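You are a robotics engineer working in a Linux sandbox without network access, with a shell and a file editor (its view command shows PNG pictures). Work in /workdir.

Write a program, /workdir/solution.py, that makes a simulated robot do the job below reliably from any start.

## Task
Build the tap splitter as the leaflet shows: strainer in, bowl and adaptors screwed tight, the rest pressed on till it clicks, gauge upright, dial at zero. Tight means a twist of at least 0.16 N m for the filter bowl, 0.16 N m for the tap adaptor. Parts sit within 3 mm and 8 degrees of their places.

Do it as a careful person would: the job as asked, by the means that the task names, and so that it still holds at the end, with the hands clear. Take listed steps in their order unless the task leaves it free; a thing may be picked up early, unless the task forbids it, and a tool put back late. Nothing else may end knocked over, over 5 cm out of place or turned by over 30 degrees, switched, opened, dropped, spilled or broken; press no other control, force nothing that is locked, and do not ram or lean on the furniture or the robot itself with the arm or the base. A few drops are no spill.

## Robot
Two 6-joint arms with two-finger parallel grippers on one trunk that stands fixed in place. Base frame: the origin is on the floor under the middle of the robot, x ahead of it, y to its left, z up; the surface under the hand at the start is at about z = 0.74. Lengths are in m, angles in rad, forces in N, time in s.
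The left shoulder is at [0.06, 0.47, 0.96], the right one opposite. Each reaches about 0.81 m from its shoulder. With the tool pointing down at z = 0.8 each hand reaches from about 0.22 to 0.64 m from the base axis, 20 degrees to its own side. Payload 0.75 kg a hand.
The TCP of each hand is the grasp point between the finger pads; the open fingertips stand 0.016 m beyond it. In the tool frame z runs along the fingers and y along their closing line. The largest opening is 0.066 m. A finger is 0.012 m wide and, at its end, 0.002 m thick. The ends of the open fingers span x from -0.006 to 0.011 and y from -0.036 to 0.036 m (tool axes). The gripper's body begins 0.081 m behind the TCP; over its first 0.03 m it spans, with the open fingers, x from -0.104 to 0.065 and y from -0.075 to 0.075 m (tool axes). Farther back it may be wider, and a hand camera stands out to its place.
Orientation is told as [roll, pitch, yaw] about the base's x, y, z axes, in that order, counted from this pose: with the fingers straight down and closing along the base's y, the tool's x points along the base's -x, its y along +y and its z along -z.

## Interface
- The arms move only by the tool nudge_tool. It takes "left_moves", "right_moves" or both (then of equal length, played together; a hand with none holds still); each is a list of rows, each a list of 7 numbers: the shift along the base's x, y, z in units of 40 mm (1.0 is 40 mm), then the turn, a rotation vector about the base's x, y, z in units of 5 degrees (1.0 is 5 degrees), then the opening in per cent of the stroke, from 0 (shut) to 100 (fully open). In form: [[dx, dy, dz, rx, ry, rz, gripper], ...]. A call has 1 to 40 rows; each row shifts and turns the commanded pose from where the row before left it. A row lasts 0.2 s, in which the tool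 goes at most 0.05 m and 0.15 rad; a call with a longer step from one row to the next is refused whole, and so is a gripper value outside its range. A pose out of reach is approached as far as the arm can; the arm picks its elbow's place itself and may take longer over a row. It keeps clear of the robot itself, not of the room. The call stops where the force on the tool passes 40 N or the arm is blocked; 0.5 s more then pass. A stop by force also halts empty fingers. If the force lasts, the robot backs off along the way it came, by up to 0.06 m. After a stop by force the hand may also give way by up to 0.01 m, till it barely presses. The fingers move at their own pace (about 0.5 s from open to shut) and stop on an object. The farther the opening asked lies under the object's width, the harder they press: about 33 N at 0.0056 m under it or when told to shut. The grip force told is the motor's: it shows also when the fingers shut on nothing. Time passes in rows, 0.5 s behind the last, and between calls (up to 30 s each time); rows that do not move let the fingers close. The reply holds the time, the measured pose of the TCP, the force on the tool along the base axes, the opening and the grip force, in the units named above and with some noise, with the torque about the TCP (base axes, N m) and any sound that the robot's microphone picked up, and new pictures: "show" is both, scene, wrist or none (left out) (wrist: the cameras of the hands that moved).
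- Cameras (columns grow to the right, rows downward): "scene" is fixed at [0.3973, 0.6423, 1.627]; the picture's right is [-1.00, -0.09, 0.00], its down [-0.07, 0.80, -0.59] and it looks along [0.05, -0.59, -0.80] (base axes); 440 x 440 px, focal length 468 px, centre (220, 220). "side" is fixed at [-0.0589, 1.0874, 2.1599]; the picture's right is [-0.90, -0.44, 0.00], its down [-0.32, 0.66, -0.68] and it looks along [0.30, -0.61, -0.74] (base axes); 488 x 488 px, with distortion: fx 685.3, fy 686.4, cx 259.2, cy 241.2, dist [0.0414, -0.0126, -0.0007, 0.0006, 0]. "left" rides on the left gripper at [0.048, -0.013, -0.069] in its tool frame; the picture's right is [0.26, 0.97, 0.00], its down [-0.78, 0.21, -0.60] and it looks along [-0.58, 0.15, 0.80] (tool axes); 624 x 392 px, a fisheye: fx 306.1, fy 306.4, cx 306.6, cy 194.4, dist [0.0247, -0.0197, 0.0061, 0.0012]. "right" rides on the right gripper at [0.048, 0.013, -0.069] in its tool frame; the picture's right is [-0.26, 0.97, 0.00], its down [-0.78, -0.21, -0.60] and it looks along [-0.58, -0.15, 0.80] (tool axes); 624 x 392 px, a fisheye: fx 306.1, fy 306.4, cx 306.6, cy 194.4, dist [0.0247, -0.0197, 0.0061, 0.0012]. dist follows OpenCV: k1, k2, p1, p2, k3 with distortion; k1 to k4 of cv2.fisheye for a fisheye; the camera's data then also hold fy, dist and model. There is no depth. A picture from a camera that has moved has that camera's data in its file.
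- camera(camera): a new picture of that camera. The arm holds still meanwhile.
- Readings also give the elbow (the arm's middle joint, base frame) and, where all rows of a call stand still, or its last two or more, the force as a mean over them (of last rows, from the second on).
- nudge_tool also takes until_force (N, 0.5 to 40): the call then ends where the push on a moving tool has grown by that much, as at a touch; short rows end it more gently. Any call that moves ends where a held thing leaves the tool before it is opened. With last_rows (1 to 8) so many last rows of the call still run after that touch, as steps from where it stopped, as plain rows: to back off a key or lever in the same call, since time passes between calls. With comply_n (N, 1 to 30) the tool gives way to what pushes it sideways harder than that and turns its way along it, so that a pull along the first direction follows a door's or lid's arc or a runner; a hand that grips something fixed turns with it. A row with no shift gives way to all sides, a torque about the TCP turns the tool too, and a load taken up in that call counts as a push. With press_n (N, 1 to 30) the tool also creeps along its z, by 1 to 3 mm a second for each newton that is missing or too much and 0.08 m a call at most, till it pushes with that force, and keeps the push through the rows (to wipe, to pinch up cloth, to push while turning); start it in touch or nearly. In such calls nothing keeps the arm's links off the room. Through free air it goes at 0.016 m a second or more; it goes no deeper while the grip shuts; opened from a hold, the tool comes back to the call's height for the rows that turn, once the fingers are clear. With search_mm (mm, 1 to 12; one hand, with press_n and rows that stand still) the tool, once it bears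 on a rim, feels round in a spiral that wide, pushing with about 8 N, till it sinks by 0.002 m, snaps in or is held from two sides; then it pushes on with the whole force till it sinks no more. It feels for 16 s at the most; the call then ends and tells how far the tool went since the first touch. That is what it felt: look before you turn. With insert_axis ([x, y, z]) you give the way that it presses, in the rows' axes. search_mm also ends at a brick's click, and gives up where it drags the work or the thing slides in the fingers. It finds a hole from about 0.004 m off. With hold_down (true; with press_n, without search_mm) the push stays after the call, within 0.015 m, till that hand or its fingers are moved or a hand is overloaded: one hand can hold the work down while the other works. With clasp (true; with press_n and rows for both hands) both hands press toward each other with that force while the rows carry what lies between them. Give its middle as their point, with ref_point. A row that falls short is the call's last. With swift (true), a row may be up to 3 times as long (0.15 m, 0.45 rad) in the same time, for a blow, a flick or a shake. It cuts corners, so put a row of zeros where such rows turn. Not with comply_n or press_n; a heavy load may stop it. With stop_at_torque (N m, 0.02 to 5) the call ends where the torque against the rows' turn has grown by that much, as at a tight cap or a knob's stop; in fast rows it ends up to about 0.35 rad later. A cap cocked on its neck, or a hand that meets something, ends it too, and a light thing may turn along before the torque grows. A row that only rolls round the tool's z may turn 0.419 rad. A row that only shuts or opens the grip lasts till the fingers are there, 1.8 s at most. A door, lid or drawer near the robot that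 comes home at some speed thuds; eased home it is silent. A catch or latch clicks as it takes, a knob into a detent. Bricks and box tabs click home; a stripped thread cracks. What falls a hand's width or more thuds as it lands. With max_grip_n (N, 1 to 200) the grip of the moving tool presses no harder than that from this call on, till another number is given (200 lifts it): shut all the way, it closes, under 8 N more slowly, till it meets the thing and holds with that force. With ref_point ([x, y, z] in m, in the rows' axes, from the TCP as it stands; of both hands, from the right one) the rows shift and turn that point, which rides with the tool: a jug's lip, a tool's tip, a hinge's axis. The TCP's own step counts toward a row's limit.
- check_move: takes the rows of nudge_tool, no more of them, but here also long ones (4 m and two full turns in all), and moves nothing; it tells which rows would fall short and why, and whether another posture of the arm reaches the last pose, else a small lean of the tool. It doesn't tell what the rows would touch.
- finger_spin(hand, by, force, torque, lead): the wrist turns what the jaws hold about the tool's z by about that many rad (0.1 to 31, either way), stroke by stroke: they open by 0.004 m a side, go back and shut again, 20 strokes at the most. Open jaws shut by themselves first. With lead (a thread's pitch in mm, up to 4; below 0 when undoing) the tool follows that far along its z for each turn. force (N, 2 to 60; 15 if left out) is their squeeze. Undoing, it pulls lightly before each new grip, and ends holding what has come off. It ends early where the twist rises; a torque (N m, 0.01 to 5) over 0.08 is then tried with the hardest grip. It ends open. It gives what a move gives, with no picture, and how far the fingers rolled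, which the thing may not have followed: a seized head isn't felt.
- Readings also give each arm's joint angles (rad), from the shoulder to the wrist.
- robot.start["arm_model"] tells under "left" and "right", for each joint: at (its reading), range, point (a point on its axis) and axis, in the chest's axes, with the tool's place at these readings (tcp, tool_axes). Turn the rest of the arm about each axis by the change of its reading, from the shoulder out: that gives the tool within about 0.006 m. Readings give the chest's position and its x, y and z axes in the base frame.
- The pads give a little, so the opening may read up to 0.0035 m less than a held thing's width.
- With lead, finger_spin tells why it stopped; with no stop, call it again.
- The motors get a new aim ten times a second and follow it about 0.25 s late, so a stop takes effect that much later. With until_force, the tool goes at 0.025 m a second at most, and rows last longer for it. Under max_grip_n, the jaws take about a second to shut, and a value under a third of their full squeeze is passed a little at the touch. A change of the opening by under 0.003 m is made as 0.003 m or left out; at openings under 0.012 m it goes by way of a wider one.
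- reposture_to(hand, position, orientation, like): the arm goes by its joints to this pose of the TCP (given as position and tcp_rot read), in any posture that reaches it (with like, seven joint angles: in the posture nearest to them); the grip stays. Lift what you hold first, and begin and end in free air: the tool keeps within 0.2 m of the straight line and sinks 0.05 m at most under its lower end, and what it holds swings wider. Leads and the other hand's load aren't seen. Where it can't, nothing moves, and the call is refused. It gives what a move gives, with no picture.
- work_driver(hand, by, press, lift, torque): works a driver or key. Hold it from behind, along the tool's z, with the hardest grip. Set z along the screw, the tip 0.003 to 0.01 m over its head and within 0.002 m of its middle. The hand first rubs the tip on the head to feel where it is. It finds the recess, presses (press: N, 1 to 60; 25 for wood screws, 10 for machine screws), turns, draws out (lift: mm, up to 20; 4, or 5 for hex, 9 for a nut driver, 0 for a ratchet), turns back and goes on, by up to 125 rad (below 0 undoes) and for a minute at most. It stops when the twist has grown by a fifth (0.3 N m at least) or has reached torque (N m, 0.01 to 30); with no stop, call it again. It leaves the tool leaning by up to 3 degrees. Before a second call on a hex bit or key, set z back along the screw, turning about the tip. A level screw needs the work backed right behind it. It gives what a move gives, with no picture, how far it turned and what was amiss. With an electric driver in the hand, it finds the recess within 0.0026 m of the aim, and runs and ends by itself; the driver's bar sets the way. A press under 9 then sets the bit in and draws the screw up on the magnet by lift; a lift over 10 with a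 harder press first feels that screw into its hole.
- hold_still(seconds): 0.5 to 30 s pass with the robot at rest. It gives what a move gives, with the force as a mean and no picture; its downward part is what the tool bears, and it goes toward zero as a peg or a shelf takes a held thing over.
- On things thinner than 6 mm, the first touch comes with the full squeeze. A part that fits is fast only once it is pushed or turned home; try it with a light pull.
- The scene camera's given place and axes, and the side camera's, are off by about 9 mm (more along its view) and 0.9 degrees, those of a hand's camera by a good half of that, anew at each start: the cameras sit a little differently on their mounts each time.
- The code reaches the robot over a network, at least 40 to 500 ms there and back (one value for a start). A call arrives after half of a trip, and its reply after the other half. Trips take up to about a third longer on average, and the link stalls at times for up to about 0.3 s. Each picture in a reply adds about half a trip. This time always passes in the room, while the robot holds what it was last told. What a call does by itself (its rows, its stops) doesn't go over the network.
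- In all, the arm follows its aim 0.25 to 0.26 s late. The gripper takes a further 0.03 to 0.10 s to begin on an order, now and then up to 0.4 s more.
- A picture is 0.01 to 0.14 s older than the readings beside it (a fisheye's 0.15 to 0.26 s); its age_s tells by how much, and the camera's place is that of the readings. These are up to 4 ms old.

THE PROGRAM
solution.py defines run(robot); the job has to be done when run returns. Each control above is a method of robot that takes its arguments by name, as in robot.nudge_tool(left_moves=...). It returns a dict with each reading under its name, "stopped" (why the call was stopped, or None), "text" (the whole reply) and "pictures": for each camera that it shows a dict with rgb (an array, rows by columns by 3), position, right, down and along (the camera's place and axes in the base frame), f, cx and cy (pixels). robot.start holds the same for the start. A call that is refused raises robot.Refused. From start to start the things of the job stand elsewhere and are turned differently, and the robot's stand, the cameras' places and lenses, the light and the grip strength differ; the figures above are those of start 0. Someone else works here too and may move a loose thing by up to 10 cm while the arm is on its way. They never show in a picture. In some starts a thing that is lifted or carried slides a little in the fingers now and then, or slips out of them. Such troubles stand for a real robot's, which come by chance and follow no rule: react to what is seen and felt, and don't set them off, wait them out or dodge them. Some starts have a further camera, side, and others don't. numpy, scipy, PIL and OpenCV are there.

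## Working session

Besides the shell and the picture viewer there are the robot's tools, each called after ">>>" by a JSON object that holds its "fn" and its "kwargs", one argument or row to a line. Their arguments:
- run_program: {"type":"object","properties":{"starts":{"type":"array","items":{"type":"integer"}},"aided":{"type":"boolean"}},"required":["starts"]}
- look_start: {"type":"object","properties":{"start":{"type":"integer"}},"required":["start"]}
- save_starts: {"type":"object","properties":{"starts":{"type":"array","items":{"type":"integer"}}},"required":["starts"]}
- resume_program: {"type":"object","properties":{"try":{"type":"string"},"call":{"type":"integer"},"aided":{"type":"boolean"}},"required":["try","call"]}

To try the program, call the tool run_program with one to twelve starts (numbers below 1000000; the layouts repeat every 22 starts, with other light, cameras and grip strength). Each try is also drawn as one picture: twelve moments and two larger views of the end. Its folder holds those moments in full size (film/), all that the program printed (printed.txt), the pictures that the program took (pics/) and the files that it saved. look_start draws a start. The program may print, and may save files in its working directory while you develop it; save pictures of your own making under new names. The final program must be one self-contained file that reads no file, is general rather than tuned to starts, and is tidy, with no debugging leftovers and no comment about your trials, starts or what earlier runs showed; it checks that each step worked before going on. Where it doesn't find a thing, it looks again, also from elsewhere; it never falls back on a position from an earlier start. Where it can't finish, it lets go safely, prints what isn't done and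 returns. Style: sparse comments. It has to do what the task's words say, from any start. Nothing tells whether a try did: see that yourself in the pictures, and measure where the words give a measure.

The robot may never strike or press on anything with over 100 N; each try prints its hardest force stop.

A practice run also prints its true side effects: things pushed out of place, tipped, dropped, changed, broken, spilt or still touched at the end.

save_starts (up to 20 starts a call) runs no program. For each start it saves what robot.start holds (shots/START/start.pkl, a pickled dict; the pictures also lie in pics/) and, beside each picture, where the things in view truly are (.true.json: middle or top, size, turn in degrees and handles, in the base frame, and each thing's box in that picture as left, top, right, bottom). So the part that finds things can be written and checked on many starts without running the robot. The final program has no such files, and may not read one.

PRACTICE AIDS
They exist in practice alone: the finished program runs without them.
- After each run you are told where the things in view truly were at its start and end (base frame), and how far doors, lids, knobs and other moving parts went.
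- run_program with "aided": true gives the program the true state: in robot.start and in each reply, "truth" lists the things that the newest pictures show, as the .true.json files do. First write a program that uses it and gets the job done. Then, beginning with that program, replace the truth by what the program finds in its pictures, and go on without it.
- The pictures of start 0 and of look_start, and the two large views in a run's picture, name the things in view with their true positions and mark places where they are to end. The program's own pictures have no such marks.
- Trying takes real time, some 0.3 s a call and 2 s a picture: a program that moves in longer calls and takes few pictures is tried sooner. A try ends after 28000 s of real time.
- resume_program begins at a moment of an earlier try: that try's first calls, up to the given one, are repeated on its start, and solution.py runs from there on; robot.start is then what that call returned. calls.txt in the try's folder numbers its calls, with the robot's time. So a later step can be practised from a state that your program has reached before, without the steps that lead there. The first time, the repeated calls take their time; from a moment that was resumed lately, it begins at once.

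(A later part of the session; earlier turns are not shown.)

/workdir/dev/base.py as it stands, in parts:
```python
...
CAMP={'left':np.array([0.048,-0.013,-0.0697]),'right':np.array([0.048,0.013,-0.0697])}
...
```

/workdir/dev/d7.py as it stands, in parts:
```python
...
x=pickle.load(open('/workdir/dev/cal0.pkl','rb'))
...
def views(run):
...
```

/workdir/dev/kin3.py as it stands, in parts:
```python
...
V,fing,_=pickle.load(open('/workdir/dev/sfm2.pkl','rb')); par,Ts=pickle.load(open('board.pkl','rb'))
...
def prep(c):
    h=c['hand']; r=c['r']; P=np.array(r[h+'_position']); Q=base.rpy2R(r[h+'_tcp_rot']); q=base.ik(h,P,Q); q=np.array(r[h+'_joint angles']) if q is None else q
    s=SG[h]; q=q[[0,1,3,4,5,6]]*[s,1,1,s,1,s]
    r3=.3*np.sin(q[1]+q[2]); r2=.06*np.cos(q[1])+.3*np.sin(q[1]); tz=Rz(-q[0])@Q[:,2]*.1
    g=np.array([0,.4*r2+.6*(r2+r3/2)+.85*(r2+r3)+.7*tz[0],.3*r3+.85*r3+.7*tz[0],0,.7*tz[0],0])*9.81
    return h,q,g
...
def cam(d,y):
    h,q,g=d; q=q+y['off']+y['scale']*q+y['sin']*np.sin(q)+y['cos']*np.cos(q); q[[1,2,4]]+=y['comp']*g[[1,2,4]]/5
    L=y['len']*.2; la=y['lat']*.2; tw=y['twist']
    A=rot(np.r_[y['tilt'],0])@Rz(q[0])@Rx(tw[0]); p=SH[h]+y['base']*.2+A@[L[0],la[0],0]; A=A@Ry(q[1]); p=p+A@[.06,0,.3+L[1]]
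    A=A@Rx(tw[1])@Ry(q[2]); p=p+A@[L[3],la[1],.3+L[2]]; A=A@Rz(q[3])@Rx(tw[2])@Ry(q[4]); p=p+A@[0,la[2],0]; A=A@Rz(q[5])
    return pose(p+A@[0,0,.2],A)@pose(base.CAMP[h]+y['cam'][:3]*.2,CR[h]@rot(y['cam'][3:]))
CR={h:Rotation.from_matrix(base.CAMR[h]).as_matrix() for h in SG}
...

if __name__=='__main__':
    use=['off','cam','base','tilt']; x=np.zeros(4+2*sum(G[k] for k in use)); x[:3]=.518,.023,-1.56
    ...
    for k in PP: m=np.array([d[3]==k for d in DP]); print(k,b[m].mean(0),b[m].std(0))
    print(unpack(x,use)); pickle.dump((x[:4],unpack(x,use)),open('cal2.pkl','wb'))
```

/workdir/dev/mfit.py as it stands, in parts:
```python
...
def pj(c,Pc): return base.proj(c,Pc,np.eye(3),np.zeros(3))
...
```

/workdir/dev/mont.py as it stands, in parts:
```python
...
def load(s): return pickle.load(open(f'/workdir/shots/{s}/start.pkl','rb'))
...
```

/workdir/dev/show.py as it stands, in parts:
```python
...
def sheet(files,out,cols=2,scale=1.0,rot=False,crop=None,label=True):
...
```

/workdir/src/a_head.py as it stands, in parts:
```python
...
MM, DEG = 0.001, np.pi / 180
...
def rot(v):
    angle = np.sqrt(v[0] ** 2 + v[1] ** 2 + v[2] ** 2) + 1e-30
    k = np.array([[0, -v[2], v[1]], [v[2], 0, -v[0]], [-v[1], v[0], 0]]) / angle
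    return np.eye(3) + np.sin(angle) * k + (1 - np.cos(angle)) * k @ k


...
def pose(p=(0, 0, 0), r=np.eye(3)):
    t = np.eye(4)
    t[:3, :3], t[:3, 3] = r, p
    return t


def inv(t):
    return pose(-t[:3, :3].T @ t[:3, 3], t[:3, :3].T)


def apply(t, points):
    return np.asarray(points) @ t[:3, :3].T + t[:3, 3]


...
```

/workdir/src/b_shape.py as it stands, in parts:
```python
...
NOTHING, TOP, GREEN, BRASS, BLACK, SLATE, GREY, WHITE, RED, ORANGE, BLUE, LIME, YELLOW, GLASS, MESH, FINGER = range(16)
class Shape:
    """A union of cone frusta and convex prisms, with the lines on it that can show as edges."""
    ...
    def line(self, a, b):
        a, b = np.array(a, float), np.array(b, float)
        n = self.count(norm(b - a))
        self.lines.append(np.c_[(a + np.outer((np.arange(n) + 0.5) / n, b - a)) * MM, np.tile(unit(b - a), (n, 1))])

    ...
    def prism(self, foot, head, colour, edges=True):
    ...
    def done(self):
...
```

View /workdir/view/v.png

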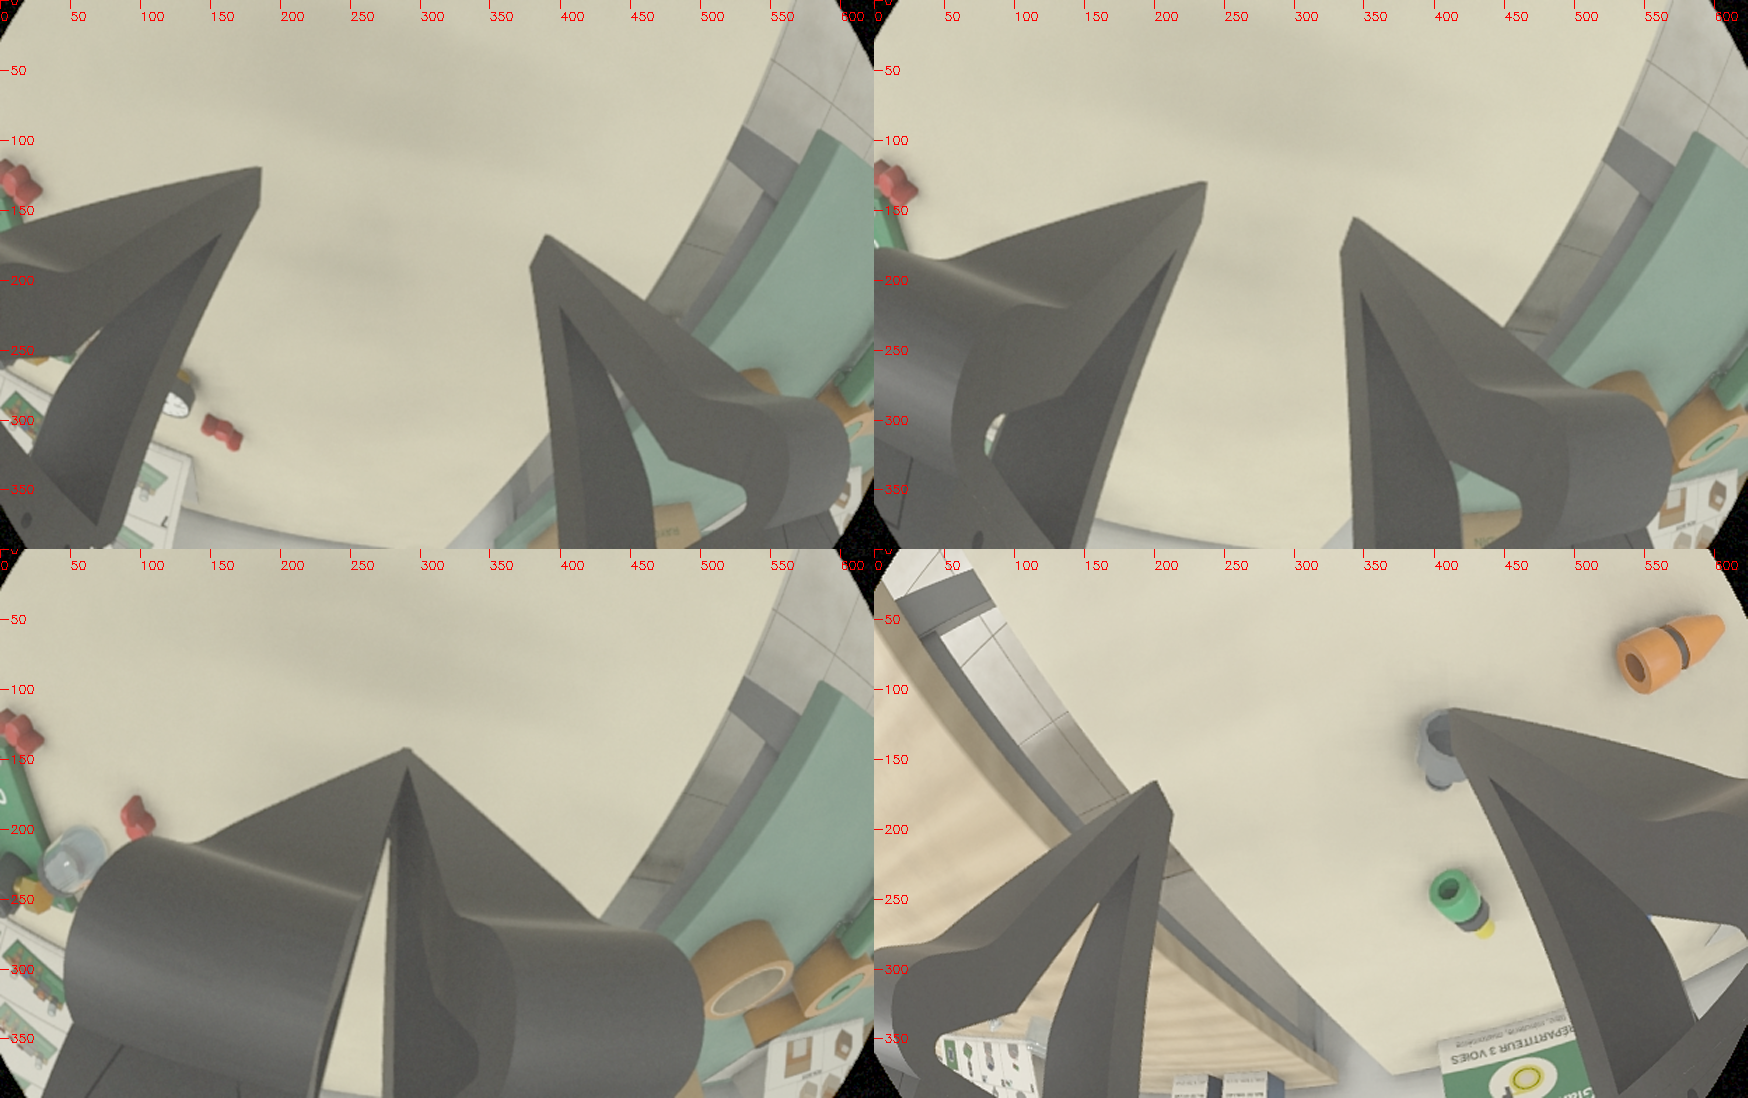

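```bash
cd /workdir/dev; cat > fitfing.py <<'E'
from mfit import *
from show import sheet
import kin3
from scipy.optimize import least_squares
b,Yc=pickle.load(open('cal2.pkl','rb')); fing=kin3.fing
def HE(h): y=Yc[h]; return pose(base.CAMP[h]+y['cam'][:3]*.2,kin3.CR[h]@rot(y['cam'][3:]))
def fingers(p,op,edges=True):
    s=Shape(1.0)
    for k in (-1,1):
        y=op*500
        foot=[(p['x1'],k*(y+p['yi']),p['zt']),(p['x0'],k*(y+p['yi']),p['zt']),(p['x0'],k*(y+p['yo']),p['zt']),(p['x1'],k*(y+p['yo']),p['zt'])]
        head=[(p['X1'],k*(y+p['Yi']),-35),(p['X0'],k*(y+p['Yi']),-35),(p['X0'],k*(y+p['Yo']),-35),(p['X1'],k*(y+p['Yo']),-35)]
        s.prism(foot,head,FINGER)
    return s.done()
if __name__=='__main__':
    H=HE('left'); c=fing[0]
    def tri(obs):
        def r(x): return np.concatenate([pj(c,apply(inv(pose(r=rot(Z*x[3]))@H),[x[0],k*(op/2+x[1]),x[2]]))-uv for op,k,uv in obs]+[[(x[3]-R0)*W]])
        s=least_squares(r,[0,0,0,0]); print(s.x[:3]*1e3,s.x[3]/DEG,abs(s.fun).max()); return s.x[3]
    W=0;R0=0
    R0=tri([(.066,-1,(186,120)),(.066,1,(390,168)),(.033,-1,(237,130)),(.033,1,(343,155.5))])
    tri([(.066,-1,(185,148)),(.066,1,(378,191)),(.033,-1,(233.5,159)),(.033,1,(333,181))])
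    tri([(.066,-1,(157,167)),(.066,1,(400,218)),(.033,-1,(215,179.5)),(.033,1,(347,208))])
    W=1e4
    tri([(.066,1,(507,283)),(.033,1,(429,275)),(.033,-1,(135,221))])
    tri([(.066,1,(477,329)),(.033,1,(411,329)),(.033,-1,(134,282))])
    print('outer knee'); tri([(.066,1,(556,283)),(.033,1,(503,276)),(.033,-1,(60,185)),(0,-1,(140,210)),(0,1,(430,264))])
    print('knuckle'); tri([(.066,1,(608,325)),(.033,1,(571,322)),(0,-1,(46,300)),(0,1,(503,325))])
    print('window base'); tri([(.066,-1,(69,375)),(.033,-1,(130,388))])
    # mutual views
    import d7
    st,V=d7.views('007'); ims=[]
    for c in V[:8]:
        cl=dict(c); cl['hand']='left'; tool=kin3.cam(kin3.prep(cl),Yc['left'])@inv(H)@pose(r=rot(-Z*R0)); c['T']=inv(kin3.cam(kin3.prep(c),Yc['right']))@tool
    for i,ax,off in ((0,0,-.036),(7,0,-.003),(4,0,.036),(6,1,0)):
        c=V[i]; g=np.arange(-.125,.085,.0005); zz=np.arange(-.15,.03,.0005)
        P=np.zeros((len(zz),len(g),3)); P[...,ax]=g[None] if ax==0 else g[None]+.02; P[...,2]=zz[:,None]; P[...,1-ax]=off
        uv=pj(c,apply(c['T'],P)).astype(np.float32); im=(255*(cv2.remap(c['rgb'],uv[...,0],uv[...,1],cv2.INTER_CUBIC)/255.)**.5).astype(np.uint8)[:,:,::-1].copy()
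        im=cv2.resize(im,None,fx=1.5,fy=1.5)
        for v in range(-120,110,20):
            u=int((v+125-20*ax)*3); cv2.line(im,(u,0),(u,540),(0,0,255) if v==0 else (255,150,0)); cv2.putText(im,str(v),(u,10),0,.4,(0,0,255))
            u=int((v+150)*3); cv2.line(im,(0,u),(630,u),(0,0,255) if v==0 else (255,150,0)); cv2.putText(im,str(v),(0,u),0,.4,(0,0,255))
        ims.append(im)
    sheet(ims,'/workdir/view/v.png',2)
E
python3 fitfing.py
```

```text
[ 8.48  0.31 15.26] -1.433970740770624 0.40458055112162583
[-1.27 -0.07 14.8 ] -1.0801522856987738 0.6704933980950045
[ 2.57  1.77 -3.25] -0.9203088041840475 0.4885937880615927
[ 21.28   5.2  -41.08] -1.4333678222378328 4.430522605910824
[ 10.67   6.08 -44.11] -1.4340413505721394 1.7819306042633798
outer knee
[ 22.21  21.03 -39.85] -1.4335139159525558 8.97984063102399
knuckle
[ 27.95  22.98 -56.61] -1.4302112048068711 23.056954354696586
window base
[-28.28  12.32 -52.66] -1.4339399616683235 4.215110803717323
```

View /workdir/view/v.png

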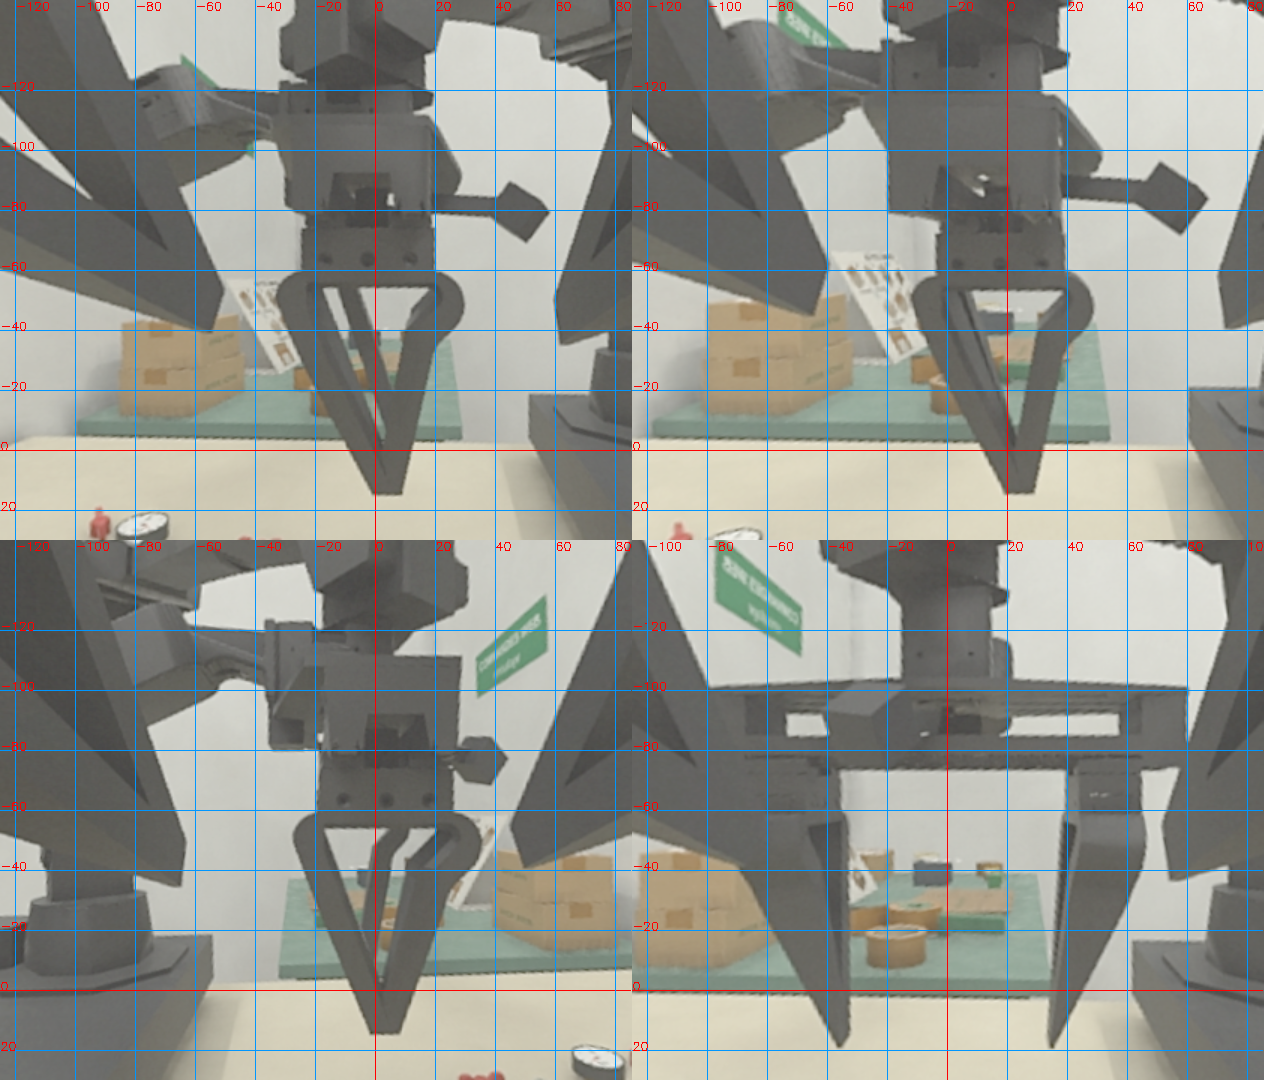

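```bash
cd /workdir; ls; ls dev src; cat src/a_head.py; cat src/b_shape.py
```

```text
dev
pics
runs
shots
solution.py
src
start0
view
dev:
base.py
board.pkl
cal0.pkl
cal1.pkl
cal2.pkl
d7.py
e1.py
e2.py
e3.py
e4.py
fitboard.py
fitfing.py
fitparts.py
kin1.py
kin2.py
kin3.py
mfit.py
mont.py
parts.pkl
sfm.pkl
sfm.py
sfm2.pkl
show.py
t1.py
t2.py
tr.py
vb.py

src:
a_head.py
b_shape.py
"""Builds the tap splitter: models of its parts are fitted to the hand cameras' pictures."""
import itertools

import cv2
import numpy as np
from scipy import ndimage
from scipy.spatial.transform import Rotation

MM, DEG = 0.001, np.pi / 180
TABLE = 0.74
X, Y, Z = np.eye(3)
norm = np.linalg.norm


# ---------------------------------------------------------------- poses

def unit(v):
    return v / np.maximum(norm(v, axis=-1, keepdims=True), 1e-12)


def wrap(a, period=2 * np.pi):
    return (a + period / 2) % period - period / 2


def rot(v):
    angle = np.sqrt(v[0] ** 2 + v[1] ** 2 + v[2] ** 2) + 1e-30
    k = np.array([[0, -v[2], v[1]], [v[2], 0, -v[0]], [-v[1], v[0], 0]]) / angle
    return np.eye(3) + np.sin(angle) * k + (1 - np.cos(angle)) * k @ k


def rotvec(r):
    return Rotation.from_matrix(r).as_rotvec()


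def swing(a, b):
    """The shortest rotation vector that turns direction a into b."""
    axis = np.cross(a, b)
    return unit(axis) * np.arctan2(norm(axis), np.dot(a, b))


def angle(a, b):
    return np.arctan2(norm(np.cross(a, b)), np.dot(a, b))


def heading(v):
    return np.arctan2(v[1], v[0])


def level(a):
    return np.array([np.cos(a), np.sin(a), 0.0])


def pose(p=(0, 0, 0), r=np.eye(3)):
    t = np.eye(4)
    t[:3, :3], t[:3, 3] = r, p
    return t


def inv(t):
    return pose(-t[:3, :3].T @ t[:3, 3], t[:3, :3].T)


def apply(t, points):
    return np.asarray(points) @ t[:3, :3].T + t[:3, 3]


def moved(t, step):
    """Pose t shifted by step[:3] and turned about its own origin by step[3:], in the outer axes."""
    return pose(t[:3, 3] + step[:3], rot(step[3:]) @ t[:3, :3])


def shifted(t, shift):
    return pose(t[:3, 3] + shift, t[:3, :3])


def between(a, b):
    return np.r_[b[:3, 3] - a[:3, 3], rotvec(b[:3, :3] @ a[:3, :3].T)]


# ---------------------------------------------------------------- solid models (mm in, m out)

NOTHING, TOP, GREEN, BRASS, BLACK, SLATE, GREY, WHITE, RED, ORANGE, BLUE, LIME, YELLOW, GLASS, MESH, FINGER = range(16)


class Shape:
    """A union of cone frusta and convex prisms, with the lines on it that can show as edges."""

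    def __init__(self, spacing=1.5):
        self.spacing = spacing
        self.cones, self.prisms, self.lines = [], [], []

    def count(self, length):
        return int(length / self.spacing + 0.37) + 1

    def line(self, a, b):
        a, b = np.array(a, float), np.array(b, float)
        n = self.count(norm(b - a))
        self.lines.append(np.c_[(a + np.outer((np.arange(n) + 0.5) / n, b - a)) * MM, np.tile(unit(b - a), (n, 1))])

    def lathe(self, profile, at=(0, 0, 0), axis=Z):
        """Rows of (height, radius[, colour from here on])."""
        at, frame = np.array(at, float), rot(swing(Z, axis)) if axis[2] > -0.99 else np.diag([1.0, -1, -1])
        colour, slope = None, None
        for a, b in zip(profile, list(profile[1:]) + [None]):
            before, colour = (colour, slope), a[2] if len(a) > 2 else colour
            slope = np.arctan2(b[1] - a[1], b[0] - a[0]) if b else None
            if b and b[0] - a[0] > 0.01:
                self.cones.append([*(at + a[0] * axis) * MM, *axis, (b[0] - a[0]) * MM, a[1] * MM, b[1] * MM, colour])
            if slope is None or before[0] != colour or abs(slope - before[1]) > 25 * DEG:
                turn = np.linspace(0, 2 * np.pi, max(8, self.count(2 * np.pi * a[1])), endpoint=False)
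                ring = np.c_[np.cos(turn), np.sin(turn), 0 * turn] @ frame.T
                self.lines.append(np.c_[(at + a[0] * axis + a[1] * ring) * MM, np.cross(axis, ring)])
        return self

    def disc(self, radius, colour, at, axis=Z):
        return self.lathe([(0, radius, colour), (0.05, radius)], at, axis)

    def prism(self, foot, head, colour, edges=True):
        foot, head = np.array(foot, float), np.array(head, float)
        middle, planes = np.r_[foot, head].mean(0), []
        sides = np.stack([foot, np.roll(foot, -1, 0), np.roll(head, -1, 0), head], 1)
        for face in [foot, head, *sides]:
            centre = face.mean(0)
            normal = unit(np.cross(face - centre, np.roll(face, -1, 0) - centre).sum(0))
            normal *= np.sign(normal @ (centre - middle))
            planes.append([*normal, normal @ centre * MM])
        self.prisms.append((planes + planes[:1] * (10 - len(planes)), np.r_[foot, head] * MM, colour))
        for a, b, c, d in sides if edges else []:
            self.line(d, c)
            if norm(d - a) > 1:
                self.line(a, b)
                self.line(a, d)
        return self

    def slab(self, outline, low, high, colour):
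        return self.prism([(x, y, low) for x, y in outline], [(x, y, high) for x, y in outline], colour)

    def box(self, x, y, half_x, half_y, low, high, colour, corner=0):
        quarter = [(half_x, half_y - corner), (half_x - corner, half_y)] if corner else [(half_x, half_y)]
        half = quarter + [(-a, b) for a, b in quarter[::-1]]
        return self.slab([(x + s * a, y + s * b) for s in (1, -1) for a, b in half], low, high, colour)

    def done(self):
        cones = self.cones = np.array(self.cones).reshape(-1, 10)
        self.lines = np.concatenate(self.lines) if self.lines else np.zeros((0, 6))
        self.planes = np.array([p[0] for p in self.prisms]).reshape(-1, 10, 4)
        self.colours = np.array(list(cones[:, 9]) + [p[2] for p in self.prisms], int)
        self.centres = np.array(list(cones[:, :3] + cones[:, 3:6] * cones[:, 6:7] / 2)
                                + [p[1].mean(0) for p in self.prisms])
        self.radii = np.r_[np.hypot(cones[:, 6] / 2, cones[:, 7:9].max(1)),
                           [norm(p[1] - p[1].mean(0), axis=1).max() for p in self.prisms]]
        counts = [self.count(h / MM) if h > 0.9 * MM else 0 for h in cones[:, 6]]
        self.limbs = np.array([(i, (k + 0.5) / n, side) for i, n in enumerate(counts)
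                               for k in range(n) for side in (-1, 1)]).reshape(-1, 3)
        return self

    def outline(self, eye):
        """Points and tangents of the fixed lines and of the cones' limbs as seen from eye."""
        c = self.cones[self.limbs[:, 0].astype(int)]
        axis, slope, along = c[:, 3:6], (c[:, 8] - c[:, 7]) / c[:, 6], self.limbs[:, 1] * c[:, 6]
        height = ((eye - c[:, :3]) * axis).sum(1)
        out = eye - c[:, :3] - height[:, None] * axis
        cos = np.clip((c[:, 7] + slope * height) / (norm(out, axis=1) + 1e-9), -1, 1)
        radial = cos[:, None] * unit(out) + (self.limbs[:, 2] * np.sqrt(1 - cos ** 2))[:, None] * np.cross(axis, unit(out))
        points = c[:, :3] + along[:, None] * axis + (c[:, 7] + slope * along)[:, None] * radial
        points[abs(cos) == 1] = eye
        return np.r_[self.lines[:, :3], points], np.r_[self.lines[:, 3:], unit(axis + slope[:, None] * radial)]

    def cast(self, eye, rays):
        """Distance and colour of the first hit of each ray."""
        offset = self.centres - eye
        ray, solid = np.nonzero((offset ** 2).sum(1) - (rays @ offset.T) ** 2 < self.radii ** 2)
        hits, round_ = np.full(len(ray), np.inf), solid < len(self.cones)
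        with np.errstate(divide='ignore', invalid='ignore'):
            c, d = self.cones[solid[round_]], rays[ray[round_]]
            e, slope = eye - c[:, :3], (c[:, 8] - c[:, 7]) / c[:, 6]
            ez, dz = (e * c[:, 3:6]).sum(1), (d * c[:, 3:6]).sum(1) + 1e-12
            near, far = np.sort([-ez / dz, (c[:, 6] - ez) / dz], 0)
            r = c[:, 7] + slope * ez
            qa, qb = 1 - dz ** 2 * (1 + slope ** 2), (e * d).sum(1) - ez * dz - r * slope * dz
            qc = (e * e).sum(1) - ez ** 2 - r ** 2
            wall = (-qb - np.sqrt(qb ** 2 - qa * qc)) / qa
            hits[round_] = np.where((qa * near + 2 * qb) * near + qc <= 0, near,
                                    np.where((wall >= near) & (wall <= far), wall, np.inf))
            planes = self.planes[solid[~round_] - len(self.cones)]
            facing = np.einsum('nfk,nk->nf', planes[..., :3], rays[ray[~round_]]) + 1e-12
            t = (planes[..., 3] - planes[..., :3] @ eye) / facing
            near, far = np.where(facing < 0, t, -np.inf).max(1), np.where(facing > 0, t, np.inf).min(1)
            hits[~round_] = np.where(near <= far, near, np.inf)
        order = np.flatnonzero((hits > 0) & (hits < np.inf))
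        order = order[np.argsort(-hits[order])]
        depth, colour = np.full(len(rays), np.inf), np.zeros(len(rays), int)
        depth[ray[order]], colour[ray[order]] = hits[order], self.colours[solid[order]]
        return depth, colour


def cast(scene, eye, rays):
    """Distance, colour and index of what each ray meets in a list of (shape, pose)."""
    depth, colour, index = np.full(len(rays), np.inf), np.zeros(len(rays), int), np.full(len(rays), -1)
    for i, (shape, at) in enumerate(scene):
        d, c = shape.cast(apply(inv(at), eye), rays @ at[:3, :3])
        nearer = d < depth
        depth[nearer], colour[nearer], index[nearer] = d[nearer], c[nearer], i
    return depth, colour, index
```

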